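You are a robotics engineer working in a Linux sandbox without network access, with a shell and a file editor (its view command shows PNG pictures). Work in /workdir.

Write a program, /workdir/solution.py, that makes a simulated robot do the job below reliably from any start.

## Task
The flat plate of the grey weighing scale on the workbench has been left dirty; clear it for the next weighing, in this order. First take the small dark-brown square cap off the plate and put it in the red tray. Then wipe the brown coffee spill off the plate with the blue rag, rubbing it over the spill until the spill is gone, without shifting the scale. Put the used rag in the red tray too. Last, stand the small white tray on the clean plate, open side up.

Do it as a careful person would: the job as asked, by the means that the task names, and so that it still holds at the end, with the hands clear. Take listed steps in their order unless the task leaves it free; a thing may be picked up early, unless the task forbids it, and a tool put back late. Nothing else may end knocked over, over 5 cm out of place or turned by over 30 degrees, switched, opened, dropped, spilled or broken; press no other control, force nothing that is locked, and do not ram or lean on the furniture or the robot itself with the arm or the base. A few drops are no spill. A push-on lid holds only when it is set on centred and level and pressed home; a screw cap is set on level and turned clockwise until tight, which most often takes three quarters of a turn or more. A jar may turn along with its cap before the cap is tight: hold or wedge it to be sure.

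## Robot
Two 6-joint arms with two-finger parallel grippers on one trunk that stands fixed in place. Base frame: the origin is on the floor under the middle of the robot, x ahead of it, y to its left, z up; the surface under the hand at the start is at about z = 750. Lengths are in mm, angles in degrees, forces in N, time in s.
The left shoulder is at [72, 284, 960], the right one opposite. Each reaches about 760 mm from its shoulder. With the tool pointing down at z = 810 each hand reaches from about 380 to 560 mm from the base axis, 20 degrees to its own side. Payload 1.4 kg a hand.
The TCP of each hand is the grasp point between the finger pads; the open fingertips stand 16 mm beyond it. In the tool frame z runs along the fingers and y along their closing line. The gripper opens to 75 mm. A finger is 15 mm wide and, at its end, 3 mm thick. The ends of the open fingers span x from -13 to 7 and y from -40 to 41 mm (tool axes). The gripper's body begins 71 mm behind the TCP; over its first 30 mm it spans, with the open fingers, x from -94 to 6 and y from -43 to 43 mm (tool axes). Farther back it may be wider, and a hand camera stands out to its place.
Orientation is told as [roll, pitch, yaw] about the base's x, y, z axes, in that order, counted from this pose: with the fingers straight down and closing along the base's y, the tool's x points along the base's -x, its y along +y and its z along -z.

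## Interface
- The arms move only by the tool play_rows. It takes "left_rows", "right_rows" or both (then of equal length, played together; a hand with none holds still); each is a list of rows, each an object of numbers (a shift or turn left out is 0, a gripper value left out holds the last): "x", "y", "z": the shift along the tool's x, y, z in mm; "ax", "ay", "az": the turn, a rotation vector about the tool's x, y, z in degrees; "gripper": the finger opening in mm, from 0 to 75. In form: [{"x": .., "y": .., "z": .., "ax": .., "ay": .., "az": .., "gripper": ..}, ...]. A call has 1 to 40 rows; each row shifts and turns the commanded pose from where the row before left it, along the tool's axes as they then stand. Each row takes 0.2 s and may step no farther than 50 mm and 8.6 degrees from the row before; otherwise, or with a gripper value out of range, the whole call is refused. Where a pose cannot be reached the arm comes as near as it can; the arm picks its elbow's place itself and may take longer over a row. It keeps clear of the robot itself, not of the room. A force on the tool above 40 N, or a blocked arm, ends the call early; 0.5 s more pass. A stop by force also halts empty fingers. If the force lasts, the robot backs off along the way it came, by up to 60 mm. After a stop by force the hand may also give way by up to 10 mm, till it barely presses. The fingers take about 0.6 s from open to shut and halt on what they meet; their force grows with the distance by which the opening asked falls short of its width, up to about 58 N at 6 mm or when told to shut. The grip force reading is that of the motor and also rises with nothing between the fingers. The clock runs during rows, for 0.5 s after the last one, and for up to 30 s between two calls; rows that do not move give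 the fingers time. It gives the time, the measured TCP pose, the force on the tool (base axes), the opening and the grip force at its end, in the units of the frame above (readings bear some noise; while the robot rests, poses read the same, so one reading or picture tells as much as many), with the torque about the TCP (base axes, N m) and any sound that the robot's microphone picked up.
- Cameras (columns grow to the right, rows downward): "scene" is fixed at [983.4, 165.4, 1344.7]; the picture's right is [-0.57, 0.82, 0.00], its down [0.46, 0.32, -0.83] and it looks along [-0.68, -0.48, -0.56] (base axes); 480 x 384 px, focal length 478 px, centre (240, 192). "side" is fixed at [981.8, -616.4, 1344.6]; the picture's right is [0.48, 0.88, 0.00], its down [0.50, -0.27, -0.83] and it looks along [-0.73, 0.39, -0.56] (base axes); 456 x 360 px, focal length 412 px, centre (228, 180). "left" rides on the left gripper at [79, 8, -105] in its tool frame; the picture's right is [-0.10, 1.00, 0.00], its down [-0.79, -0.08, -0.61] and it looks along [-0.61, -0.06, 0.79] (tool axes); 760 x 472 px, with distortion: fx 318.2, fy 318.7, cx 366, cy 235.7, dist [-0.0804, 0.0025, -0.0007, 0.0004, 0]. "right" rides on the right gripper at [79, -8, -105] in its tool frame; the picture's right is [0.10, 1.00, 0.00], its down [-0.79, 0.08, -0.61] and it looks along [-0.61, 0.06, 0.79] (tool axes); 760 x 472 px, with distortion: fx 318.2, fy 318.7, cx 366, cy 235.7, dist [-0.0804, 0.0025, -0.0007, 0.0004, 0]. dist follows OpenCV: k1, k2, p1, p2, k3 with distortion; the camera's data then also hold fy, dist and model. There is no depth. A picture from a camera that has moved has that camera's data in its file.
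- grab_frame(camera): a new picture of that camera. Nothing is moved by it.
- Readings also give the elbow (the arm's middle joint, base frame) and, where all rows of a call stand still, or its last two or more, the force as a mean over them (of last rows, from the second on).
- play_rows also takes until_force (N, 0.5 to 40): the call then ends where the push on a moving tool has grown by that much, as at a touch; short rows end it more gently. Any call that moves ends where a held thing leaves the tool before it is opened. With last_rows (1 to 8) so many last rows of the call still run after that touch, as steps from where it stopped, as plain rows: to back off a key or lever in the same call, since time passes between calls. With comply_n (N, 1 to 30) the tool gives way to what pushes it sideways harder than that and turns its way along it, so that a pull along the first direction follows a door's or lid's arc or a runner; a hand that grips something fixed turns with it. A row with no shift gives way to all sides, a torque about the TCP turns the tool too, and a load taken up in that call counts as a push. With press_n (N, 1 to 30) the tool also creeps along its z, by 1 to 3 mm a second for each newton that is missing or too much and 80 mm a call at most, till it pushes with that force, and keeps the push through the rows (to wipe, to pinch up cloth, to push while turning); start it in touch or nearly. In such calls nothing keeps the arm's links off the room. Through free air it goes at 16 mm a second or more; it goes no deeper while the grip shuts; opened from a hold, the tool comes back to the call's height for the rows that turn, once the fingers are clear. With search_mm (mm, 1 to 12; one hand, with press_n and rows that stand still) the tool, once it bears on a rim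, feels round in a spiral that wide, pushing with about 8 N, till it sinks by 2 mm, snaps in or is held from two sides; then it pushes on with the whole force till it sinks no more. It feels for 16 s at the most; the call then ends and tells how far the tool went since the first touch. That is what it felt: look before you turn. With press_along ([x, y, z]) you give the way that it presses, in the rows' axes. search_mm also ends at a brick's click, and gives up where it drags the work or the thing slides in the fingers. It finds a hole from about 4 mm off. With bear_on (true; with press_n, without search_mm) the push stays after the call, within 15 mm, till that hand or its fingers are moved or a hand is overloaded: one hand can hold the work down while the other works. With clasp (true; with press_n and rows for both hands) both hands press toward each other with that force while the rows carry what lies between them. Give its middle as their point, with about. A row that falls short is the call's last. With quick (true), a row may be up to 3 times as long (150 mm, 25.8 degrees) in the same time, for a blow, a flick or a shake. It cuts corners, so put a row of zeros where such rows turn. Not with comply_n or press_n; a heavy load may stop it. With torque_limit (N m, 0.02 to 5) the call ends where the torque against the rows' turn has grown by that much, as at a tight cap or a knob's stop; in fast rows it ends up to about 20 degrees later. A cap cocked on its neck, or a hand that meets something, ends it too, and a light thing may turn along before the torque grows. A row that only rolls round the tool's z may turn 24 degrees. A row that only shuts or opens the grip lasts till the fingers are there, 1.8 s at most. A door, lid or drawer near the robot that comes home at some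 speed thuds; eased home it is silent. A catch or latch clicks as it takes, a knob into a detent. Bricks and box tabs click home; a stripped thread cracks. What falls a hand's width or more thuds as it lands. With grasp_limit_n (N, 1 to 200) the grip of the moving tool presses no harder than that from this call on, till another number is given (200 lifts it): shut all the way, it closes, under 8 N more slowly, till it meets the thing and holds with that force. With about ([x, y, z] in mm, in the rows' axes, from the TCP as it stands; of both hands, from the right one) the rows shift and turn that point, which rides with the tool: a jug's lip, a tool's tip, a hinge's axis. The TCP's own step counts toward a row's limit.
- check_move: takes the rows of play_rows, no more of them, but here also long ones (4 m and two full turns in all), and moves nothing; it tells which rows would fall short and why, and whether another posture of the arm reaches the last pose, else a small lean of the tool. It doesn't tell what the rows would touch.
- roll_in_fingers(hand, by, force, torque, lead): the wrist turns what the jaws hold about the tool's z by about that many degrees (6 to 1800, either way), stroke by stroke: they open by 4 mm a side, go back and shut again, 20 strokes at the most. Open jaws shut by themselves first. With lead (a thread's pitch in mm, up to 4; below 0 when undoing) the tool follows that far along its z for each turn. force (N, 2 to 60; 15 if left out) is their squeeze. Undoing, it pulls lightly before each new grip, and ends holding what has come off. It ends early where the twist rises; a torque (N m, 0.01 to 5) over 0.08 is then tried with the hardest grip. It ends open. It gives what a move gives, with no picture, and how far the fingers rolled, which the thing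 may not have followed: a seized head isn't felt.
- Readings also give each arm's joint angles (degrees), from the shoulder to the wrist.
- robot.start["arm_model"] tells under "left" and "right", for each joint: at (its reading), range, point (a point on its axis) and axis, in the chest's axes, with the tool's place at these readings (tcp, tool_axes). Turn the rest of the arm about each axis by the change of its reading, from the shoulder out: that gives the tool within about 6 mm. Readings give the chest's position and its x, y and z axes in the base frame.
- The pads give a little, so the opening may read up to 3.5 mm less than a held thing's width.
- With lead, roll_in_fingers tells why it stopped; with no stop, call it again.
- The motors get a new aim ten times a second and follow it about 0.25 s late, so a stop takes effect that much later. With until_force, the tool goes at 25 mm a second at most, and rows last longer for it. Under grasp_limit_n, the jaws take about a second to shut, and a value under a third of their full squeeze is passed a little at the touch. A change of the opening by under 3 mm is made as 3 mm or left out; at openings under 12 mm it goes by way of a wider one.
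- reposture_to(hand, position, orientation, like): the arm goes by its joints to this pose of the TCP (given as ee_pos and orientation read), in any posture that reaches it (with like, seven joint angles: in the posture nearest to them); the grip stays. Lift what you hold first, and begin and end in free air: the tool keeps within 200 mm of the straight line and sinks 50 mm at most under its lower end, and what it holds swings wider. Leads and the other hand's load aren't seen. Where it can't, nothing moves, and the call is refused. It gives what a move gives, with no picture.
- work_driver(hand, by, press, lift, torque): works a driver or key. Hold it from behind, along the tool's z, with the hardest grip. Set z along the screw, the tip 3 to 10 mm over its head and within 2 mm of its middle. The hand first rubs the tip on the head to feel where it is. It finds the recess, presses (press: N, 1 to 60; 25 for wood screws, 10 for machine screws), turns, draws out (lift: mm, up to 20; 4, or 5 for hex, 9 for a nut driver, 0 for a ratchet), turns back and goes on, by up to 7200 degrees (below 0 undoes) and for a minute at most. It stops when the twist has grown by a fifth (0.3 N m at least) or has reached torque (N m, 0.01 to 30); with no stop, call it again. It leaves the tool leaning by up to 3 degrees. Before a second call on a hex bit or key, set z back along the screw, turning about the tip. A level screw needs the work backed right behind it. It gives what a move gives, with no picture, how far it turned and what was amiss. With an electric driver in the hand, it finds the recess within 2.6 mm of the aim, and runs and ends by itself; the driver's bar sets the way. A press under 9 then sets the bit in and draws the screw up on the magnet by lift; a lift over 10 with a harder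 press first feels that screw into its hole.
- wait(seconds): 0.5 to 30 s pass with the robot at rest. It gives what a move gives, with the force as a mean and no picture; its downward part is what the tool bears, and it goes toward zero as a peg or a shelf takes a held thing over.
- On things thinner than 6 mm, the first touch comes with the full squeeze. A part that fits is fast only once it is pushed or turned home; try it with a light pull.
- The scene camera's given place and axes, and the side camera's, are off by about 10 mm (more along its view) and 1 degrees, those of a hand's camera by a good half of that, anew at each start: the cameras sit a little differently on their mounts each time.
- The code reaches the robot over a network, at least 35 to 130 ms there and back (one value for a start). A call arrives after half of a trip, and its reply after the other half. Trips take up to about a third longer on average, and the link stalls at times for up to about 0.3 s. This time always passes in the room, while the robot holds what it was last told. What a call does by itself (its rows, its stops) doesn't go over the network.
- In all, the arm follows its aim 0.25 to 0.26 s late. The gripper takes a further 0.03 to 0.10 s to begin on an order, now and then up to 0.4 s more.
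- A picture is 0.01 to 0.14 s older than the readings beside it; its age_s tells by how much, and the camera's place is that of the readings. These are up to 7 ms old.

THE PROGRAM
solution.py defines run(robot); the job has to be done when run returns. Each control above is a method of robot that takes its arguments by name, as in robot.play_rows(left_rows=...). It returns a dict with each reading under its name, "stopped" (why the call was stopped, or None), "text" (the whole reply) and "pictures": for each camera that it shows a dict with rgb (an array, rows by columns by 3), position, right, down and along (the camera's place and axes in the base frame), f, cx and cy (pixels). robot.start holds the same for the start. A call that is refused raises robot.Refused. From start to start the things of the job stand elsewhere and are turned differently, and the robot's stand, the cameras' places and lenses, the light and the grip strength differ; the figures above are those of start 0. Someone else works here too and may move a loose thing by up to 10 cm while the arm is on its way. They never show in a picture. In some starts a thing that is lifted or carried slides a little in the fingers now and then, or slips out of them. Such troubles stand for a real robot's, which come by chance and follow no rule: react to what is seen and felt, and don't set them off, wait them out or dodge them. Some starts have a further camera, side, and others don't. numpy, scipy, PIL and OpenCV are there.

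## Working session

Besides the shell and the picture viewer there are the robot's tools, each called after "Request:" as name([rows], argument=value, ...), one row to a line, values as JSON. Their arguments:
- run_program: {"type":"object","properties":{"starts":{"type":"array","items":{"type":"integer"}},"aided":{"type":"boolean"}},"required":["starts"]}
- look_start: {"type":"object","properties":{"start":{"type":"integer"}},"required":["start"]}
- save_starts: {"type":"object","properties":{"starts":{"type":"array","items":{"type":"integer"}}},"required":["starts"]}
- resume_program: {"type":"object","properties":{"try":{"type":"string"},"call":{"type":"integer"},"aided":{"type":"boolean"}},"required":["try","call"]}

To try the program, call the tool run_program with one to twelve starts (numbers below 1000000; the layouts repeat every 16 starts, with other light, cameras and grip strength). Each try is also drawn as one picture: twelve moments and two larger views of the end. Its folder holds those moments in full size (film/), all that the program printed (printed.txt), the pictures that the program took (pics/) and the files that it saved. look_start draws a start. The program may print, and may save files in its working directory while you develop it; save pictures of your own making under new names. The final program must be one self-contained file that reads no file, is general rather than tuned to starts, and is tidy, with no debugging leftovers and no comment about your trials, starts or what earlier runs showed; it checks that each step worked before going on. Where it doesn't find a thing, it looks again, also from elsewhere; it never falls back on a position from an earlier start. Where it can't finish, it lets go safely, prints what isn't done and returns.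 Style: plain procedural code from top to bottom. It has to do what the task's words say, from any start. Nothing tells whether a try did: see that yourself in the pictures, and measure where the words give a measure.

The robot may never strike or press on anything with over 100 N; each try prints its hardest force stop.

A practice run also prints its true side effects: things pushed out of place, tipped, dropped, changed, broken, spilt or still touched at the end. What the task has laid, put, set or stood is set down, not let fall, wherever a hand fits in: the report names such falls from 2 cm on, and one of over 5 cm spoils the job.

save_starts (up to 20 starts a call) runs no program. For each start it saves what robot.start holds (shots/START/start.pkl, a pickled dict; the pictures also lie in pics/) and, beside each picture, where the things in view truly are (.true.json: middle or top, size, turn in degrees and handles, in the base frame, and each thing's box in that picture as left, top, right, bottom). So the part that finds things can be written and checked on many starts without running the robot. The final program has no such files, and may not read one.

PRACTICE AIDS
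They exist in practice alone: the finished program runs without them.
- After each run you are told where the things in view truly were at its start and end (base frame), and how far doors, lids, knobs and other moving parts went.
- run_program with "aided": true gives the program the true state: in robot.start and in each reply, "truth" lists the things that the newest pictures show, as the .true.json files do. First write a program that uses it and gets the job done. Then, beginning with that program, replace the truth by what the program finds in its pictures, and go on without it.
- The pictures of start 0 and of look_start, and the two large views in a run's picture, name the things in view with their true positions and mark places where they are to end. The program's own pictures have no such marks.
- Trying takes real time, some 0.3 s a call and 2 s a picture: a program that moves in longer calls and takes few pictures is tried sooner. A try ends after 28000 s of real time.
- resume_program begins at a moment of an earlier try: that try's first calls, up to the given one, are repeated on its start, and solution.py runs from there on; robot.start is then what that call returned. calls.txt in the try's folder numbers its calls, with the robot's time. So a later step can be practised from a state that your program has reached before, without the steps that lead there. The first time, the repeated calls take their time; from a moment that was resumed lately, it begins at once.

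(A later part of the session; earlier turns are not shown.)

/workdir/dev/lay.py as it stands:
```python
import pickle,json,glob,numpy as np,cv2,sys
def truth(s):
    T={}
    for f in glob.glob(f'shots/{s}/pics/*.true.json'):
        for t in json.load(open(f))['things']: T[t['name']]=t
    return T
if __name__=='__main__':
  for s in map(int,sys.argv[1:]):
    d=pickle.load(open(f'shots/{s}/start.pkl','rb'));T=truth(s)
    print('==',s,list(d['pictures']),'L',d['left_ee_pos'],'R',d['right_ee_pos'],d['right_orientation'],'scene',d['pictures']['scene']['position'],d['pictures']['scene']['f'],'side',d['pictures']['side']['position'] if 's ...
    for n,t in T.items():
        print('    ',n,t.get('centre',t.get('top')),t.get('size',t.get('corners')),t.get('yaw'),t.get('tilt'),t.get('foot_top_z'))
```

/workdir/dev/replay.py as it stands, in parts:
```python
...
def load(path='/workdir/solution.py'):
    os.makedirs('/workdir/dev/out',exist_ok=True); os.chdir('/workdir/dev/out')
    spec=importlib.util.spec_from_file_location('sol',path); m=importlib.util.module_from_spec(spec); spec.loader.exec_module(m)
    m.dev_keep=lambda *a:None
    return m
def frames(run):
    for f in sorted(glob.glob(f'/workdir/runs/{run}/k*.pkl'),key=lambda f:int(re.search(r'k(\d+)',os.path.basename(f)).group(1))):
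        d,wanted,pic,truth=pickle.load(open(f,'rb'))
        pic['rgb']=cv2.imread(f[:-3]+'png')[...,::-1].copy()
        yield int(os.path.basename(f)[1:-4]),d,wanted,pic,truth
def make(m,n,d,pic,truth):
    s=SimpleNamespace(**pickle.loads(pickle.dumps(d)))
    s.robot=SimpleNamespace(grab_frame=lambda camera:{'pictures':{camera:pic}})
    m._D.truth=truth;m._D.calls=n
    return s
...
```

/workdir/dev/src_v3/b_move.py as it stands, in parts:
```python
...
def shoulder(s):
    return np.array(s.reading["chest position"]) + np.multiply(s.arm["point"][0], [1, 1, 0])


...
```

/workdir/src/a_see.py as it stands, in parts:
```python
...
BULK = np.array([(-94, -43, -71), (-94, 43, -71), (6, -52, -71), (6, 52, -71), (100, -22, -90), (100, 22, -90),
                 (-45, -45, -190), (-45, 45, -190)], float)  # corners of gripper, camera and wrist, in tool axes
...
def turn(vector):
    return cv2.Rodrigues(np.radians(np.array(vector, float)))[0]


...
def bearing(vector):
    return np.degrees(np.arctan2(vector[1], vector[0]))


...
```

View /workdir/dev/t.png

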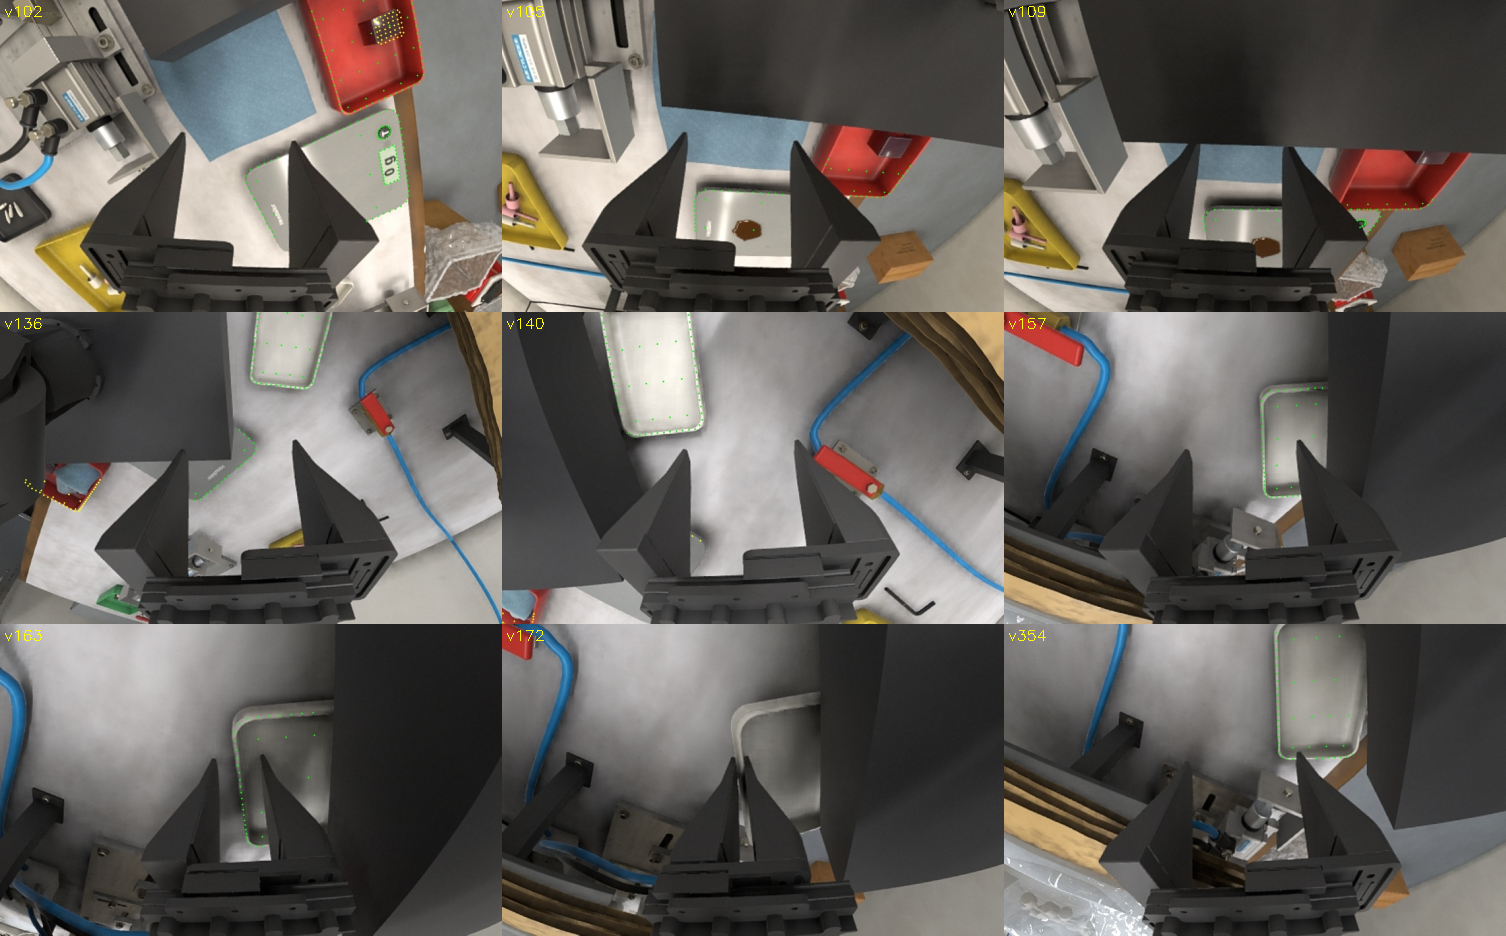

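View /workdir/runs/017_start49/film.png

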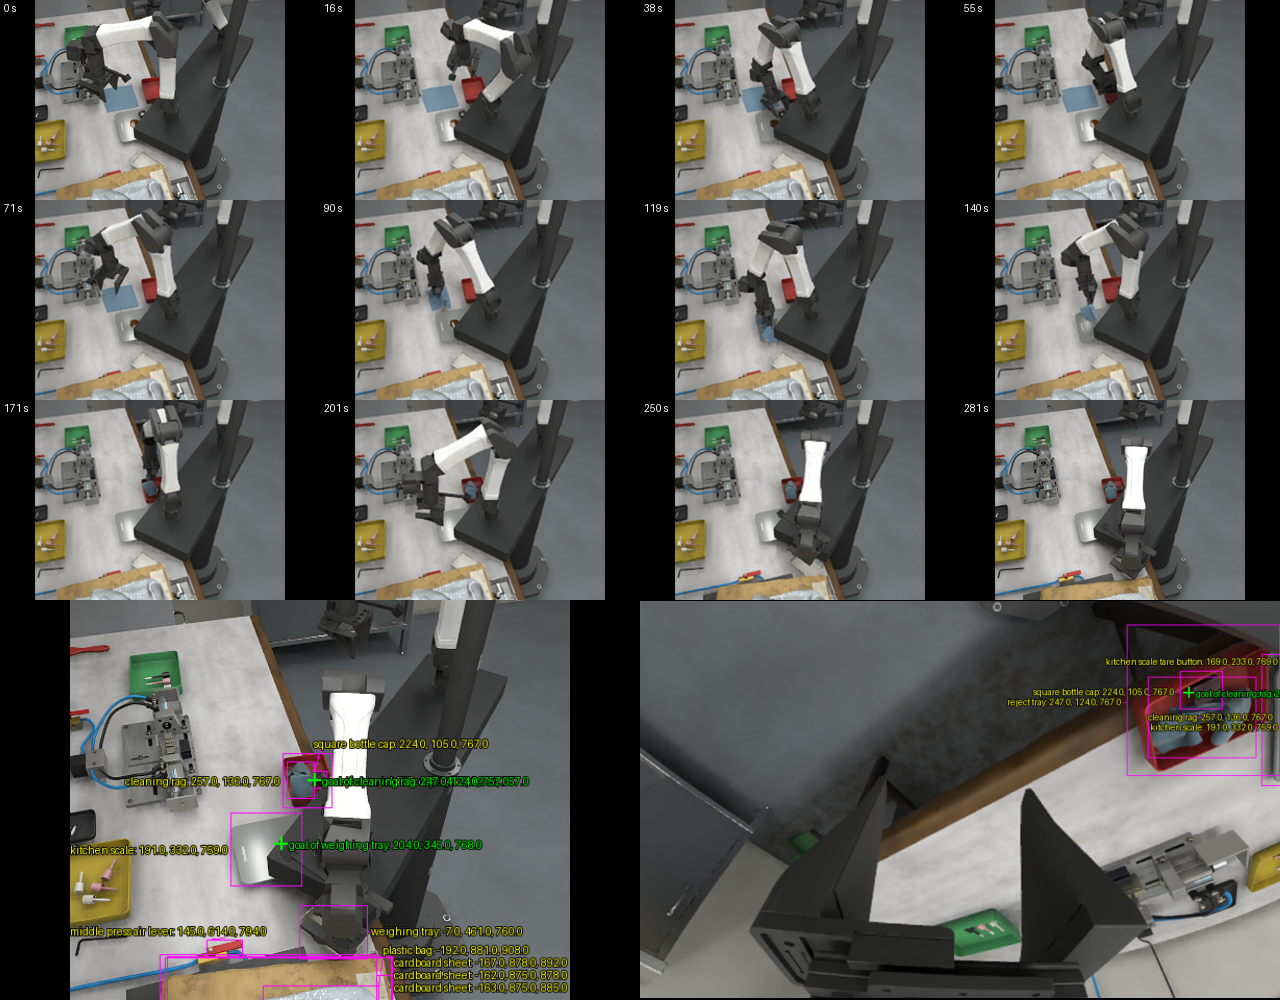

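```bash
cd /workdir && for r in runs/01[0-7]*; do echo -n "$r: "; grep "approach\|close in" $r/log.txt | awk '$NF>18{printf "%s %s %s %d; ", $1,$2,$3,$NF}'; echo; done; grep -n "white tray \[" runs/017_start27/log.txt | cut -c1-120 | head; grep -n "white tray \[" runs/016_start27/log.txt | cut -c1-120 | head;  awk '/===== stand/{c++} c>=4' runs/017_start49/log.txt | grep " move \|!!!" | sed 's/\[ */[/g; s/  */ /g' | cut -c1-190 | head -40
```

```text
runs/010_start0: approach rag 21.71792587901383 21; 
runs/010_start1: 
runs/010_start15: 
runs/010_start2: approach rag 22.240810690976463 22; close in rag 51; close in rag 57; close in rag 46; 
runs/011_start1: 
runs/011_start2: approach rag 25.390458857020494 25; approach rag 23.974488548665445 23; 
runs/012_start1: 
runs/013_start1: 
runs/014_start3: 
runs/014_start4: 
runs/014_start5: 
runs/014_start6: 
runs/015_start10: 
runs/015_start11: approach cap 19.35548115959345 19; 
runs/015_start12: 
runs/015_start7: 
runs/015_start8: 
runs/015_start9: approach white tray 39; approach white tray 53; 
runs/016_start13: approach white tray 34; approach white tray 36; 
runs/016_start14: 
runs/016_start17: 
runs/016_start18: 
runs/016_start20: 
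runs/016_start27: approach white tray 85; 
runs/017_start27: 
runs/017_start34: approach rag 23.155593460684795 23; 
runs/017_start49: approach white tray 52; approach white tray 19; 
runs/017_start65: 
runs/017_start7: 
403:       white tray [ 627.2 -268.9  749.9    0.     0.1  116. ] err [ 4.2 -2.9 -0.1] yaw -1.0 rel [-2.4  4.4 -0.6] til
412:       white tray [ 627.4 -268.6  749.8    0.     0.1  116. ] err [ 4.4 -2.6 -0.2] yaw -1.0 rel [-2.6  4.3 -0.8] til
425:       white tray [ 627.3 -264.6  749.9    0.1    0.1  115.6] err [ 4.3  1.4 -0.1] yaw -1.4 rel [-2.2 -0.3 -0.5] til
440:       white tray [ 627.5 -265.5  750.     0.1    0.1  115.1] err [ 4.5  0.5 -0. ] yaw -1.9 rel [-2.5  0.1 -0.3] til
451:       white tray [ 627.9 -265.7  750.     0.1    0.1  115.2] err [ 4.9  0.3 -0. ] yaw -1.8 rel [-2.8 -0.2 -0.2] til
461:       white tray [ 622.3 -268.1  800.7    5.    -0.   121.6] err [ 2.3 -1.1  4.7] yaw 5.6 rel [-0.1  1.1  4.6] tilt
473:       white tray [ 449.7 -331.1  798.     1.5   -0.1   91.4] err [-4.3  2.9 12. ] yaw 7.4 rel [ 5.7 -1.3 11.8] tilt
503:       white tray [ 444.7 -338.9  768.     0.     0.    88.2] err [ 1.7  1.1 -0. ] yaw -0.8 rel [-0.3  0.3 -0.2] til
421:       white tray [ 653.3 -266.3  750.1   -0.1   -0.   117. ] err [30.3 -0.3  0.1] yaw 0.0 rel [-1.3 -1.6  1.2] tilt
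430:       white tray [ 652.9 -266.2  750.1   -0.1   -0.   117. ] err [29.9 -0.2  0.1] yaw 0.0 rel [-1.2 -1.6  1.3] tilt
443:       white tray [ 697.8 -338.2  750.     0.     0.1  116.3] err [30.8 -2.2 -0. ] yaw -0.7 rel [-2.2 -0.   1.3] til
457:       white tray [ 698.  -339.8  749.9    0.     0.1  116.3] err [31.  -3.8 -0.1] yaw -0.7 rel [-2.1  1.   1.2] til
470:       white tray [ 698.8 -340.1  749.9    0.1    0.1  116. ] err [31.8 -4.1 -0.1] yaw -1.0 rel [-2.5  0.2  1.1] til
482:       white tray [ 700.9 -340.6  749.9    0.1    0.1  115.2] err [33.9 -4.6 -0.1] yaw -1.8 rel [-4.4  0.3  1.1] til
499:       white tray [ 695.1 -339.8  785.2    0.1    0.5  114.2] err [33.1 -4.8  2.2] yaw -0.8 rel [-3.4  0.6  3.4] til
511:       white tray [ 481.1 -338.2  798.2   -0.1   -0.2   87.7] err [28.1 -0.2  3.2] yaw -3.3 rel [ 4.9 -3.4  3.2] til
537:       white tray [ 491.2 -343.6  768.     0.    -0.    92.9] err [33.2 -4.6  0. ] yaw -1.1 rel [-0.4  1.2  0. ] til
 [348] 262.5 move [-0.5 523. 859.1] [61.9 -5.8 -0.5 0. ] off [-1.6 -25.2 -21.6] F [1.5, -0.8, 13.7] gap 74.8 0.1 
 [349] 263.7 move [-0.6 521.6 853.6] [61.7 -6.3 -0.8 0. ] off [-1.6 -23.9 -16.1] F [3.8, -3.9, 20.3] gap 74.8 0.0 
 [350] 264.4 move [-0.7 521.5 853.2] [61.7 -6.2 -0.8 0. ] off [-1.5 -23.8 -15.7] F [3.2, -3.4, 20.2] gap 74.8 0.2 
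 [351] 265.2 move [-0.9 521.3 852.7] [61.6 -6.2 -0.8 0. ] off [-1.3 -23.5 -15.2] F [6.0, -4.6, 21.1] gap 74.8 0.0 
 [352] 265.9 move [-1. 521.3 852.4] [61.6 -6.1 -0.8 0. ] off [-1.2 -23.6 -14.9] F [3.8, -4.1, 20.2] gap 74.8 0.0 
 [353] 266.7 move [-0.9 521.1 852. ] [61.6 -6. -0.7 0. ] off [-1.3 -23.4 -14.5] F [4.1, -4.7, 19.2] gap 74.8 0.0 
 [355] 268.6 move [-3.6 520.2 844.2] [61. -5.1 -1.6 0.1] off F [3.7, 0.6, 12.7] gap 30.6 1.5 
 [356] 269.5 move [-15.8 511.5 829. ] [59.7 -0.4 -4.5 0. ] off [14.1 -14.2 8.5] F [3.2, -2.2, 21.2] gap 30.1 0.0 
 [357] 270.3 move [-15.1 506.8 826.7] [59.9 0.2 -4. -0. ] off [13.4 -9.5 10.8] F [2.6, -1.9, 20.6] gap 30.1 0.0 
 [358] 271.0 move [-16.3 506.5 826.6] [59.6 0.3 -4.3 -0. ] off [14.6 -9.2 10.9] F [3.1, -2.1, 18.7] gap 30.1 0.1 
 [359] 271.8 move [-17. 506. 826.4] [59.4 0.5 -4.5 -0. ] off [15.4 -8.7 11.1] F [2.3, -2.0, 18.6] gap 30.1 0.1 
 [360] 272.6 move [-17.6 505.5 826. ] [59.3 0.7 -4.7 -0. ] off [16. -8.2 11.5] F [2.8, -1.6, 19.0] gap 30.1 0.0 
 [361] 273.7 move [-24.1 508.4 829.6] [58.3 1.2 -6.1 -0.1] off [22.4 -11.2 -27.8] F [1.9, -2.9, 7.5] gap 30.1 0.1 stopped in row 3 (left hand): the force on the tool passed its limit at 46 N
!!!!! stopped in row 3 (left hand): the force on the tool passed its limit at 46 N (the readings are from after the stop); the commanded pose is now the measured one
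 [362] 275.1 move [-15.4 504.4 873.9] [59.7 1.9 -3.9 -0.1] off [-2.7 4.1 10.3] F [-0.7, 0.4, -3.3] gap 30.4 0.1 ['stops so far: 1, the hardest at 46 N']
 [363] 275.8 move [-17.9 510.7 885.2] [59.6 0.7 -5.5 -0. ] off [-0.3 -2.1 -1. ] F [-2.4, 2.7, 0.0] gap 30.4 0.1 ['stops so far: 1, the hardest at 46 N']
 [364] 277.4 move [-17.8 510.6 885.4] [59.7 0.7 -5.4 -0. ] off F [-1.3, 0.5, -0.8] gap 74.8 0.0 ['stops so far: 1, the hardest at 46 N']
!!!!! no way to reach the place
 [399] 281.4 move [-17.3 508. 885. ] [59.6 1.2 -5.2 -0.1] off F [-0.5, 0.1, -1.1] gap 74.8 0.0 ['stops so far: 1, the hardest at 46 N']
```

```bash
cd /workdir && python3 - <<'EOF'
import sys; sys.path.insert(0,'dev')
from replay import frames
import glob,os
for run in ['015_start9','016_start13','016_start27','017_start49','009_start22','008_start22','007_start22']:
    last=None;o=[]
    for n,d,w,p,t in frames(run):
        if 'weighing tray' in t:
            c=t['weighing tray']['centre']+[t['weighing tray']['yaw']]
            if c!=last: o.append((n,d['reading']['time_s'],c,d['reading'][d['hand']+'_ee_pos']))
            last=c
    print(run)
    for x in o[:6]: print('   ',x)
EOF
python3 dev/lay.py 0 2 3 4 5 6 7 8 9 10 11 12 13 14 15 | grep "weighing"; grep -n -i "board\|cardboard\|lever" shots/0/pics/000_side.true.json | head -3 | cut -c1-300; python3 dev/lay.py 0
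```

```text
015_start9
    (8, 10.4, [652.0, -303.0, 760.0, -109.0], [260.8, -376.9, 931.9])
    (159, 222.6, [647.0, -345.0, 760.0, -109.0], [577.6, -339.4, 825.5])
    (164, 226.2, [641.0, -394.0, 760.0, -109.0], [572.6, -377.8, 823.6])
    (179, 240.3, [642.0, -395.0, 799.0, -111.0], [643.5, -327.4, 816.8])
    (185, 246.2, [454.0, -344.0, 802.0, -86.0], [428.9, -283.3, 815.7])
    (198, 260.9, [458.0, -342.0, 778.0, -87.0], [312.9, -279.2, 889.7])
016_start13
    (8, 9.4, [694.0, -276.0, 760.0, 41.0], [301.1, -361.4, 930.1])
    (156, 218.4, [640.0, -288.0, 760.0, 43.0], [610.2, -302.9, 833.1])
    (160, 221.1, [626.0, -291.0, 760.0, 43.0], [593.2, -300.9, 837.2])
    (174, 234.2, [626.0, -293.0, 799.0, 43.0], [596.2, -269.1, 818.2])
    (179, 239.0, [450.0, -336.0, 801.0, 0.0], [446.4, -299.1, 819.8])
    (194, 255.0, [453.0, -344.0, 778.0, 0.0], [355.3, -199.5, 889.2])
016_start27
    (9, 12.5, [623.0, -266.0, 760.0, -63.0], [423.7, -295.6, 930.1])
    (150, 208.7, [667.0, -336.0, 760.0, -63.0], [556.9, -235.5, 812.3])
    (173, 229.1, [662.0, -335.0, 794.0, -65.0], [623.1, -292.4, 800.5])
    (178, 233.7, [453.0, -338.0, 806.0, -89.0], [429.0, -278.1, 808.2])
    (192, 248.5, [458.0, -339.0, 778.0, -86.0], [302.2, -284.6, 891.0])
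017_start49
    (9, 11.2, [55.0, 501.0, 760.0, -7.0], [235.6, 237.5, 970.4])
    (140, 206.6, [11.0, 462.0, 760.0, -8.0], [107.9, 525.2, 836.0])
    (157, 217.1, [-5.0, 448.0, 760.0, -8.0], [47.0, 492.9, 836.9])
    (172, 232.0, [-8.0, 457.0, 794.0, -7.0], [25.6, 481.1, 820.0])
    (192, 247.2, [-7.0, 461.0, 760.0, -13.0], [28.9, 456.2, 887.4])
009_start22
008_start22
007_start22
     weighing tray [663.0, -336.0, 760.0] [125.0, 80.0, 20.0] -138.0 0 [750.0, 770.0]
     weighing tray [620.0, -405.0, 760.0] [125.0, 80.0, 20.0] 49.0 0 [750.0, 770.0]
     weighing tray [629.0, -341.0, 760.0] [125.0, 80.0, 20.0] -75.0 0 [750.0, 770.0]
     weighing tray [623.0, -237.0, 760.0] [125.0, 80.0, 20.0] 129.0 0 [750.0, 770.0]
     weighing tray [608.0, -435.0, 760.0] [125.0, 80.0, 20.0] 98.0 0 [750.0, 770.0]
     weighing tray [621.0, -370.0, 760.0] [125.0, 80.0, 20.0] -9.0 0 [750.0, 770.0]
     weighing tray [678.0, -381.0, 760.0] [125.0, 80.0, 20.0] -158.0 0 [750.0, 770.0]
     weighing tray [668.0, -384.0, 760.0] [125.0, 80.0, 20.0] -137.0 0 [750.0, 770.0]
     weighing tray [652.0, -303.0, 760.0] [125.0, 80.0, 20.0] -109.0 0 [750.0, 770.0]
     weighing tray [692.0, -275.0, 760.0] [125.0, 80.0, 20.0] -46.0 0 [750.0, 770.0]
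     weighing tray [623.0, -266.0, 760.0] [125.0, 80.0, 20.0] -63.0 0 [750.0, 770.0]
     weighing tray [640.0, -360.0, 760.0] [125.0, 80.0, 20.0] -6.0 0 [750.0, 770.0]
     weighing tray [694.0, -276.0, 760.0] [125.0, 80.0, 20.0] 41.0 0 [750.0, 770.0]
     weighing tray [619.0, -220.0, 760.0] [125.0, 80.0, 20.0] 58.0 0 [750.0, 770.0]
     weighing tray [698.0, -220.0, 760.0] [125.0, 80.0, 20.0] -158.0 0 [750.0, 770.0]
== 0 ['scene', 'right', 'left', 'side'] L [270.9, -38.6, 978.4] R [259.6, -362.5, 1026.2] [0.6, 0.4, 0.4] scene [ 983.4  165.4 1344.7] 477.5 side [ 981.8 -616.4 1344.6]
     square bottle cap [412.0, -303.0, 781.0] [31.0, 27.0, 26.0] 47.0 0 [768.0, 794.0]
     reject tray [270.0, -235.0, 767.0] [150.0, 110.0, 35.0] -180.0 0 [750.0, 785.0]
     cleaning rag [258.0, -388.0, 751.0] [[181.0, -466.0, 753.0], [338.0, -463.0, 751.0], [337.0, -306.0, 751.0], [180.0, -309.0, 751.0]] None None None
     weighing tray [663.0, -336.0, 760.0] [125.0, 80.0, 20.0] -138.0 0 [750.0, 770.0]
     kitchen scale pan [450.0, -338.0, 768.0] [146.0, 140.0] -180.0 None None
     staking pin [139.0, -535.0, 796.0] None None None None
     kitchen scale tare button [395.0, -234.0, 769.0] None None None None
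     kitchen scale [450.0, -320.0, 759.0] [170.0, 220.0, 18.0] -180.0 0 [750.0, 768.0]
     right press trigger [73.0, -498.0, 785.0] None None None None
```

```bash
cd /workdir && cat > dev/astray.py <<'EOF'
import sys; sys.path.insert(0,'/workdir/dev')
from replay import *
m=load()
num=lambda t:np.array(t.split(),float)
for run in sys.argv[1:]:
    fr=list(frames(run)); 
    if not fr: continue
    n,d,w,p,t=fr[-1]; s=make(m,n,d,p,t); sh=m.shoulder(s)
    best=[];offs=[];prev=None;streak=[]
    for l in open(f'/workdir/runs/{run}/log.txt'):
        g=re.match(r'\s*\[(\d+)\] [\d.]+ move \[(.*?)\] \[(.*?)\] off (\[(.*?)\])?',l)
        if not g: continue
        pos,pl=num(g[2]),num(g[3]); ax=m.turn([0,0,m.bearing(pos-sh)+pl[0]])@m.turn(pl[1:])@m.DOWN
        bulk=(m.BULK@ax.T+pos-sh)[:,:2]
        lines=[q[:2]-sh[:2] for q in (s.places['scale'],s.places['red tray'])]
        a=np.min([np.linalg.norm(bulk-np.clip(bulk@L/(L@L),0,1)[:,None]*L,axis=1) for L in lines],axis=0).max()
        if int(g[1])>10: best.append((round(a),int(g[1]),round(pos[2])))
        if g[5] and 'press' not in l:
            off=num(g[5]); tgt=pos+off
            if prev is not None and np.linalg.norm(tgt-prev)<1: offs.append((round(np.linalg.norm(off)),int(g[1])))
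            prev=tgt
        else: prev=None
    print(run,sorted(best)[::-1][:3],'repeat off',sorted(offs)[::-1][:3])
EOF
python3 dev/astray.py $(ls runs | grep "^01[3-7]")
```

```text
013_start1 [(273, 205, 818), (270, 70, 813), (269, 68, 841)] repeat off [(8, 127), (6, 121), (5, 123)]
014_start3 [(215, 149, 889), (213, 178, 813), (213, 175, 773)] repeat off [(6, 195), (6, 108), (6, 24)]
014_start4 [(217, 114, 934), (217, 82, 931), (198, 55, 930)] repeat off [(4, 166), (4, 148), (4, 23)]
014_start5 [(209, 155, 773), (208, 157, 773), (207, 178, 892)] repeat off [(6, 96), (5, 111), (5, 91)]
014_start6 [(223, 224, 774), (223, 222, 774), (222, 225, 772)] repeat off [(7, 247), (5, 107), (4, 61)]
015_start10 [(262, 164, 770), (262, 160, 789), (261, 163, 770)] repeat off [(20, 166), (8, 157), (7, 85)]
015_start11 [(220, 98, 899), (220, 97, 907), (219, 102, 897)] repeat off [(9, 118), (7, 144), (7, 87)]
015_start12 [(221, 165, 773), (219, 163, 775), (218, 167, 815)] repeat off [(8, 115), (4, 92), (4, 79)]
015_start7 [(240, 143, 775), (238, 145, 817), (238, 142, 774)] repeat off [(7, 133), (6, 84), (5, 103)]
015_start8 [(236, 146, 816), (236, 141, 775), (235, 143, 773)] repeat off [(6, 102), (5, 161), (5, 85)]
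015_start9 [(248, 178, 816), (244, 176, 775), (243, 177, 791)] repeat off [(6, 162), (5, 163), (4, 110)]
016_start13 [(228, 171, 773), (227, 173, 814), (227, 170, 773)] repeat off [(5, 120), (5, 106), (5, 101)]
016_start14 [(213, 153, 772), (213, 151, 772), (212, 154, 771)] repeat off [(8, 146), (6, 147), (6, 107)]
016_start17 [(288, 148, 853), (272, 162, 816), (267, 58, 878)] repeat off [(4, 115), (3, 95), (3, 41)]
016_start18 [(249, 165, 832), (248, 175, 772), (248, 173, 774)] repeat off [(6, 179), (5, 200), (5, 195)]
016_start20 [(219, 59, 930), (218, 152, 818), (217, 153, 818)] repeat off [(5, 154), (5, 153), (5, 152)]
016_start27 [(230, 171, 820), (230, 167, 776), (230, 166, 775)] repeat off [(7, 171), (6, 115), (6, 62)]
017_start27 [(215, 147, 776), (214, 149, 824), (213, 146, 774)] repeat off [(8, 161), (8, 160), (7, 163)]
017_start34 [(206, 139, 901), (201, 17, 932), (198, 144, 931)] repeat off [(4, 83), (3, 86), (3, 68)]
017_start49 [(322, 153, 834), (318, 154, 837), (313, 348, 859)] repeat off [(38, 184), (38, 183), (38, 182)]
017_start65 [(293, 187, 852), (274, 200, 820), (265, 196, 778)] repeat off [(4, 109), (4, 86), (4, 25)]
017_start7 [(238, 155, 775), (238, 153, 775), (237, 157, 818)] repeat off [(8, 141), (6, 146), (5, 113)]
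```

```bash
cd /workdir && awk '/===== stand/{c++} c==2' runs/017_start49/log.txt | grep "option\|check " | sed 's/\[ */[/g; s/  */ /g' | cut -c1-200 | head -50;  awk '/===== stand/{c++} c==1' runs/017_start49/log.txt | grep "option\|check \|approach" | sed 's/\[ */[/g; s/  */ /g' | cut -c1-200 | head -50
```

```text
 option 5.57 1.14 [41. 490.2 819.8] [191.1 95.8 -140.1 72.4 0. -32. -0. ]
 check 60 0 5 17 left hand would fall short: row 5, 6, 7, 8, 9, 10, 11, 12, 13, 14, 16, 17 (row 5: the arm would meet the robot's body; short by 10.0 mm and 2.0 degree
 option 4.9 1.95 [38.8 490.6 820. ] [191.8 96.4 -139.9 71.8 0. -22. -0. ]
 check 60 0 4 16 left hand would fall short: row 5, 6, 8, 9, 10, 11, 12, 13, 15, 16 (row 5: the arm would meet the robot's body; short by 65.0 mm and 0.0 degrees; no c
 option 5.26 1.75 [23.4 493.9 819.8] [197.3 100.7 -140.1 67.4 0. -32. -0. ]
 check 60 0 5 17 left hand would fall short: row 5, 6, 7, 8, 9, 10, 11, 12, 13, 14, 16, 17 (row 5: the arm would meet the robot's body; short by 7.0 mm and 1.0 degrees
 option 4.95 2.09 [54. 487.5 819.6] [187.6 91.9 -140.3 76.3 0. -12. -0. ]
 check 0 0 2 14 left hand would fall short: row 1, 2, 3, 4, 5, 6, 7, 8, 9, 10, 11, 12, 13, 14 (row 1: the arm would meet the robot's body; short by 13.0 mm and 4.0 de
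 check 60 0 4 16 left hand would fall short: row 5, 6, 8, 9, 10, 11, 12, 13, 15 (row 5: the arm would meet the robot's body; short by 65.0 mm and 0.0 degrees; no clear
 option 4.23 3.02 [36.4 491.2 819.6] [192.6 97.1 -140.3 71.1 0. -12. -0. ]
 check 0 0 2 14 left hand would fall short: row 1, 2, 3, 4, 5, 6, 7, 8, 9, 10, 11, 12, 13, 14 (row 1: the arm would meet the robot's body; short by 12.0 mm and 4.0 de
 check 60 0 4 16 left hand would fall short: row 5, 6, 8, 9, 10, 11, 12, 13, 15 (row 5: the arm would meet the robot's body; short by 57.0 mm and 0.0 degrees; another 
 option 4.14 3.25 [50.8 488.1 818.5] [188.4 92.9 -141.4 75.3 0. -0. -0. ]
 check 0 0 2 14 left hand would fall short: row 1, 2, 3, 4, 5, 6, 7, 8, 9, 10, 11, 12, 13, 14 (row 1: the arm would meet the robot's body; short by 11.0 mm and 3.0 de
 check 60 0 4 16 left hand would fall short: row 5, 6, 8, 9, 10, 11, 12, 13, 15 (row 5: the arm would meet the robot's body; short by 53.0 mm and 0.0 degrees; another 
 option 4.59 2.85 [21.2 494.3 820. ] [198.2 101.3 -139.9 66.8 0. -22. -0. ]
 check 60 0 4 16 left hand would fall short: row 5, 6, 8, 9, 10, 11, 12, 13, 15 (row 5: the arm would meet the robot's body; short by 64.0 mm and 0.0 degrees; another 
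 option 3.42 4.52 [33.2 491.8 818.5] [193.7 98. -141.4 70.2 0. -0. -0. ]
 check 0 0 2 14 left hand would fall short: row 1, 2, 3, 4, 5, 6, 7, 8, 9, 10, 11, 12, 13, 14 (row 1: the arm would meet the robot's body; short by 11.0 mm and 3.0 de
 check 60 0 4 16 left hand would fall short: row 5, 8, 9, 11, 13, 15 (row 5: the arm would meet the robot's body; short by 45.0 mm and 0.0 degrees; another posture of 
 option 5.49 2.59 [5.8 497.6 819.8] [204.9 105.4 -140.1 62.8 0. -32. -0. ]
 check 60 0 5 17 left hand would fall short: row 5, 6, 7, 8, 9, 10, 11, 12, 13, 14, 16 (row 5: the arm would meet the robot's body; short by 4.0 mm and 1.0 degrees; an
 option 3.92 4.24 [18.8 494.8 819.6] [199.2 102. -140.3 66.2 0. -12. -0. ]
 check 0 0 2 14 left hand would fall short: row 1, 2, 3, 4, 5, 6, 7, 8, 9, 10, 11, 12, 13, 14 (row 1: the arm would meet the robot's body; short by 12.0 mm and 4.0 de
 check 60 0 4 16 left hand would fall short: row 5, 8, 9, 11, 13, 15 (row 5: the arm would meet the robot's body; short by 50.0 mm and 0.0 degrees; another posture of 
 option 4.82 4.03 [3.6 498. 820. ] [205.9 106. -139.9 62.2 0. -22. -0. ]
 check 60 0 4 16 left hand would fall short: row 5, 8, 9, 11, 15 (row 5: the arm would meet the robot's body; short by 57.0 mm and 0.0 degrees; another posture of the 
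 option 3.11 6.14 [15.6 495.5 818.5] [200.5 102.9 -141.4 65.3 0. -0. -0. ]
 check 0 0 2 14 left hand would fall short: row 1, 2, 3, 4, 9, 13 (row 1: the arm would meet the robot's body; short by 11.0 mm and 3.0 degrees; another posture of th
 check 60 0 4 16 left hand would fall short: row 5, 11 (row 5: the arm would meet the robot's body; short by 35.0 mm and 0.0 degrees; another posture of the arm reache
 option 6.13 3.71 [-11.8 501.2 819.8] [213.7 109.7 -140.1 58.5 0. -32. -0. ]
 check 60 0 5 17 left hand would fall short: row 6, 7, 9, 10, 11, 12, 13, 14, 16 (row 6: the arm would meet the robot's body; short by 64.0 mm and 0.0 degrees; another
 option 4.15 5.8 [1.1 498.5 819.6] [207.1 106.6 -140.3 61.6 0. -12. -0. ]
 check 0 0 2 14 left hand would fall short: row 1, 2, 3, 4, 5, 6, 7, 8, 9, 10, 11, 13 (row 1: the arm would meet the robot's body; short by 12.0 mm and 4.0 degrees; a
 check 60 0 4 16 left hand would fall short: row 5, 11 (row 5: the arm would meet the robot's body; short by 41.0 mm and 0.0 degrees; another posture of the arm reache
 option 4.93 5.62 [47.5 488.8 820.9] [189.3 93.9 -139. 74.3 0. 12. 0. ]
 check 0 0 2 14 left hand would fall short: row 1, 2, 3, 4, 5, 6, 7, 8, 9, 10, 11, 12, 13, 14 (row 1: the arm would meet the robot's body; short by 11.0 mm and 4.0 de
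 check 60 0 4 16 left hand would fall short: row 5, 11, 13, 15 (row 5: the arm would meet the robot's body; short by 39.0 mm and 0.0 degrees; another posture of the ar
 option 5.46 5.55 [-14. 501.7 820. ] [214.9 110.2 -139.9 58. 0. -22. -0. ]
 check 0 0 3 15 left hand would fall short: row 1, 2, 3, 4, 5, 6, 7, 8, 9, 10, 11, 12, 13, 14, 15 (row 1: the arm would meet the robot's body; short by 5.0 mm and 2.0
 check 60 0 4 16 left hand would fall short: row 5, 11 (row 5: the arm would meet the robot's body; short by 49.0 mm and 0.0 degrees; another posture of the arm reache
 option 5.57 1.14 [41. 490.2 819.8] [191.1 95.8 -140.1 72.4 0. -32. -0. ]
 check 60 0 5 17 left hand would fall short: row 5, 6, 7, 8, 9, 10, 11, 12, 13, 14, 15, 16, 17 (row 5: the arm would meet the robot's body; short by 10.0 mm and 2.0 de
 option 4.9 1.95 [38.8 490.6 820. ] [191.8 96.4 -139.9 71.8 0. -22. -0. ]
 check 60 0 4 16 left hand would fall short: row 5, 6, 8, 9, 10, 11, 12, 13, 14, 15 (row 5: the arm would meet the robot's body; short by 65.0 mm and 0.0 degrees; no c
 option 5.26 1.75 [23.4 493.9 819.8] [197.3 100.7 -140.1 67.4 0. -32. -0. ]
 check 60 0 5 17 left hand would fall short: row 5, 6, 7, 8, 9, 10, 11, 12, 13, 14, 15, 16, 17 (row 5: the arm would meet the robot's body; short by 7.0 mm and 1.0 deg
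 option 4.95 2.09 [54. 487.5 819.6] [187.6 91.9 -140.3 76.3 0. -12. -0. ]
 check 0 0 2 14 left hand would fall short: row 1, 2, 3, 4, 5, 6, 7, 8, 9, 10, 11, 12, 13, 14 (row 1: the arm would meet the robot's body; short by 13.0 mm and 4.0 de
 check 60 0 4 16 left hand would fall short: row 5, 6, 8, 9, 10, 11, 12, 13, 14, 15, 16 (row 5: the arm would meet the robot's body; short by 65.0 mm and 0.0 degrees; 
 option -8.55 0.0 [119.1 442.9 930. ] [154.6 67.6 -29.9 -64.3 0. 0. -0. ]
 check 0 0 12 13 every row is in reach
 option 5.07 3.83 [81.8 535.7 822.2] [236.7 84.8 -137.7 -92.2 0. 22. 0. ]
 check 0 0 4 16 every row is in reach
 approach white tray 52.07255801110042
 option 5.63 2.44 [49.6 501.3 819.8] [201.6 93. -140.1 79.5 0. -32. -0. ]
 check 0 0 12 24 left hand would fall short: row 13, 19, 23 (row 13: the arm would meet the robot's body; short by 48.0 mm and 0.0 degrees; another posture of the arm 
 option 4.34 3.81 [53.5 500.8 818.5] [200.9 91.9 -141.4 -99.3 -0. 0. -0. ]
 check 0 0 3 15 left hand would fall short: row 4, 7, 8, 9, 10, 11, 12, 14 (row 4: the arm would meet the robot's body; short by 42.0 mm and 0.0 degrees; another post
 option 6.35 1.85 [67.4 499. 819.8] [199.1 87.9 -140.1 84.6 0. -32. -0. ]
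 check 0 0 13 25 left hand would fall short: row 14, 17, 18, 20, 24 (row 14: the arm would meet the robot's body; short by 57.0 mm and 0.0 degrees; another posture of 
 option 4.96 3.27 [47.3 501.6 820. ] [202. 93.6 -139.9 78.9 0. -22. -0. ]
 check 0 0 12 24 left hand would fall short: row 19, 23 (row 19: the arm would meet the robot's body; short by 8.0 mm and 0.0 degrees; another posture of the arm reach
 option 5.68 2.57 [65.2 499.3 820. ] [199.4 88.6 -139.9 84. 0. -22. -0. ]
 check 0 0 12 24 left hand would fall short: row 13, 19, 23 (row 13: the arm would meet the robot's body; short by 38.0 mm and 0.0 degrees; another posture of the arm 
 option 5.01 3.33 [62.7 499.6 819.6] [199.6 89.3 -140.3 83.3 0. -12. -0. ]
 check 0 0 12 24 left hand would fall short: row 19 (row 19: the arm would meet the robot's body; short by 9.0 mm and 0.0 degrees; another posture of the arm reaches t
 option 5.32 3.11 [31.7 503.7 819.8] [205.7 98. -140.1 74.6 0. -32. -0. ]
 check 0 0 12 24 left hand would fall short: row 19, 23 (row 19: the arm would meet the robot's body; short by 8.0 mm and 0.0 degrees; another posture of the arm reach
 option 4.29 4.24 [44.8 502. 819.6] [202.5 94.3 -140.3 78.2 0. -12. -0. ]
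 check 0 0 12 24 left hand would fall short: row 19 (row 19: the arm would meet the robot's body; short by 6.0 mm and 0.0 degrees; another posture of the arm reaches t
 option 4.2 4.34 [59.5 500.1 818.5] [200.1 90.2 -141.4 82.4 0. -0. -0. ]
 check 0 0 12 24 left hand would fall short: row 19 (row 19: the arm would meet the robot's body; short by 6.0 mm and 0.0 degrees; another posture of the arm reaches t
 option 5.16 3.64 [41.8 502.4 822.2] [203.2 95.2 -137.7 -102.6 -0. 22. -0. ]
 check 0 0 2 14 left hand would fall short: row 2, 3, 4, 5, 6, 7, 8, 9, 10, 11, 12, 13, 14 (row 2: the arm would meet the robot's body; short by 20.0 mm and 1.0 degre
 option 4.65 4.16 [29.5 504. 820. ] [206.3 98.6 -139.9 74. 0. -22. -0. ]
 check 0 0 12 24 left hand would fall short: row 19 (row 19: the arm would meet the robot's body; short by 6.0 mm and 0.0 degrees; another posture of the arm reaches t
 option 3.48 5.54 [41.6 502.4 818.5] [203.2 95.2 -141.4 77.3 0. -0. -0. ]
 check 0 0 11 23 every row is in reach
 approach white tray 19.567458681389233
 option 0.0 3.22 [27.3 481.3 818.7] [184.3 100.3 -141.2 72.2 0.5 0.3 0. ]
 check 0 0 1 2 every row is in reach
```

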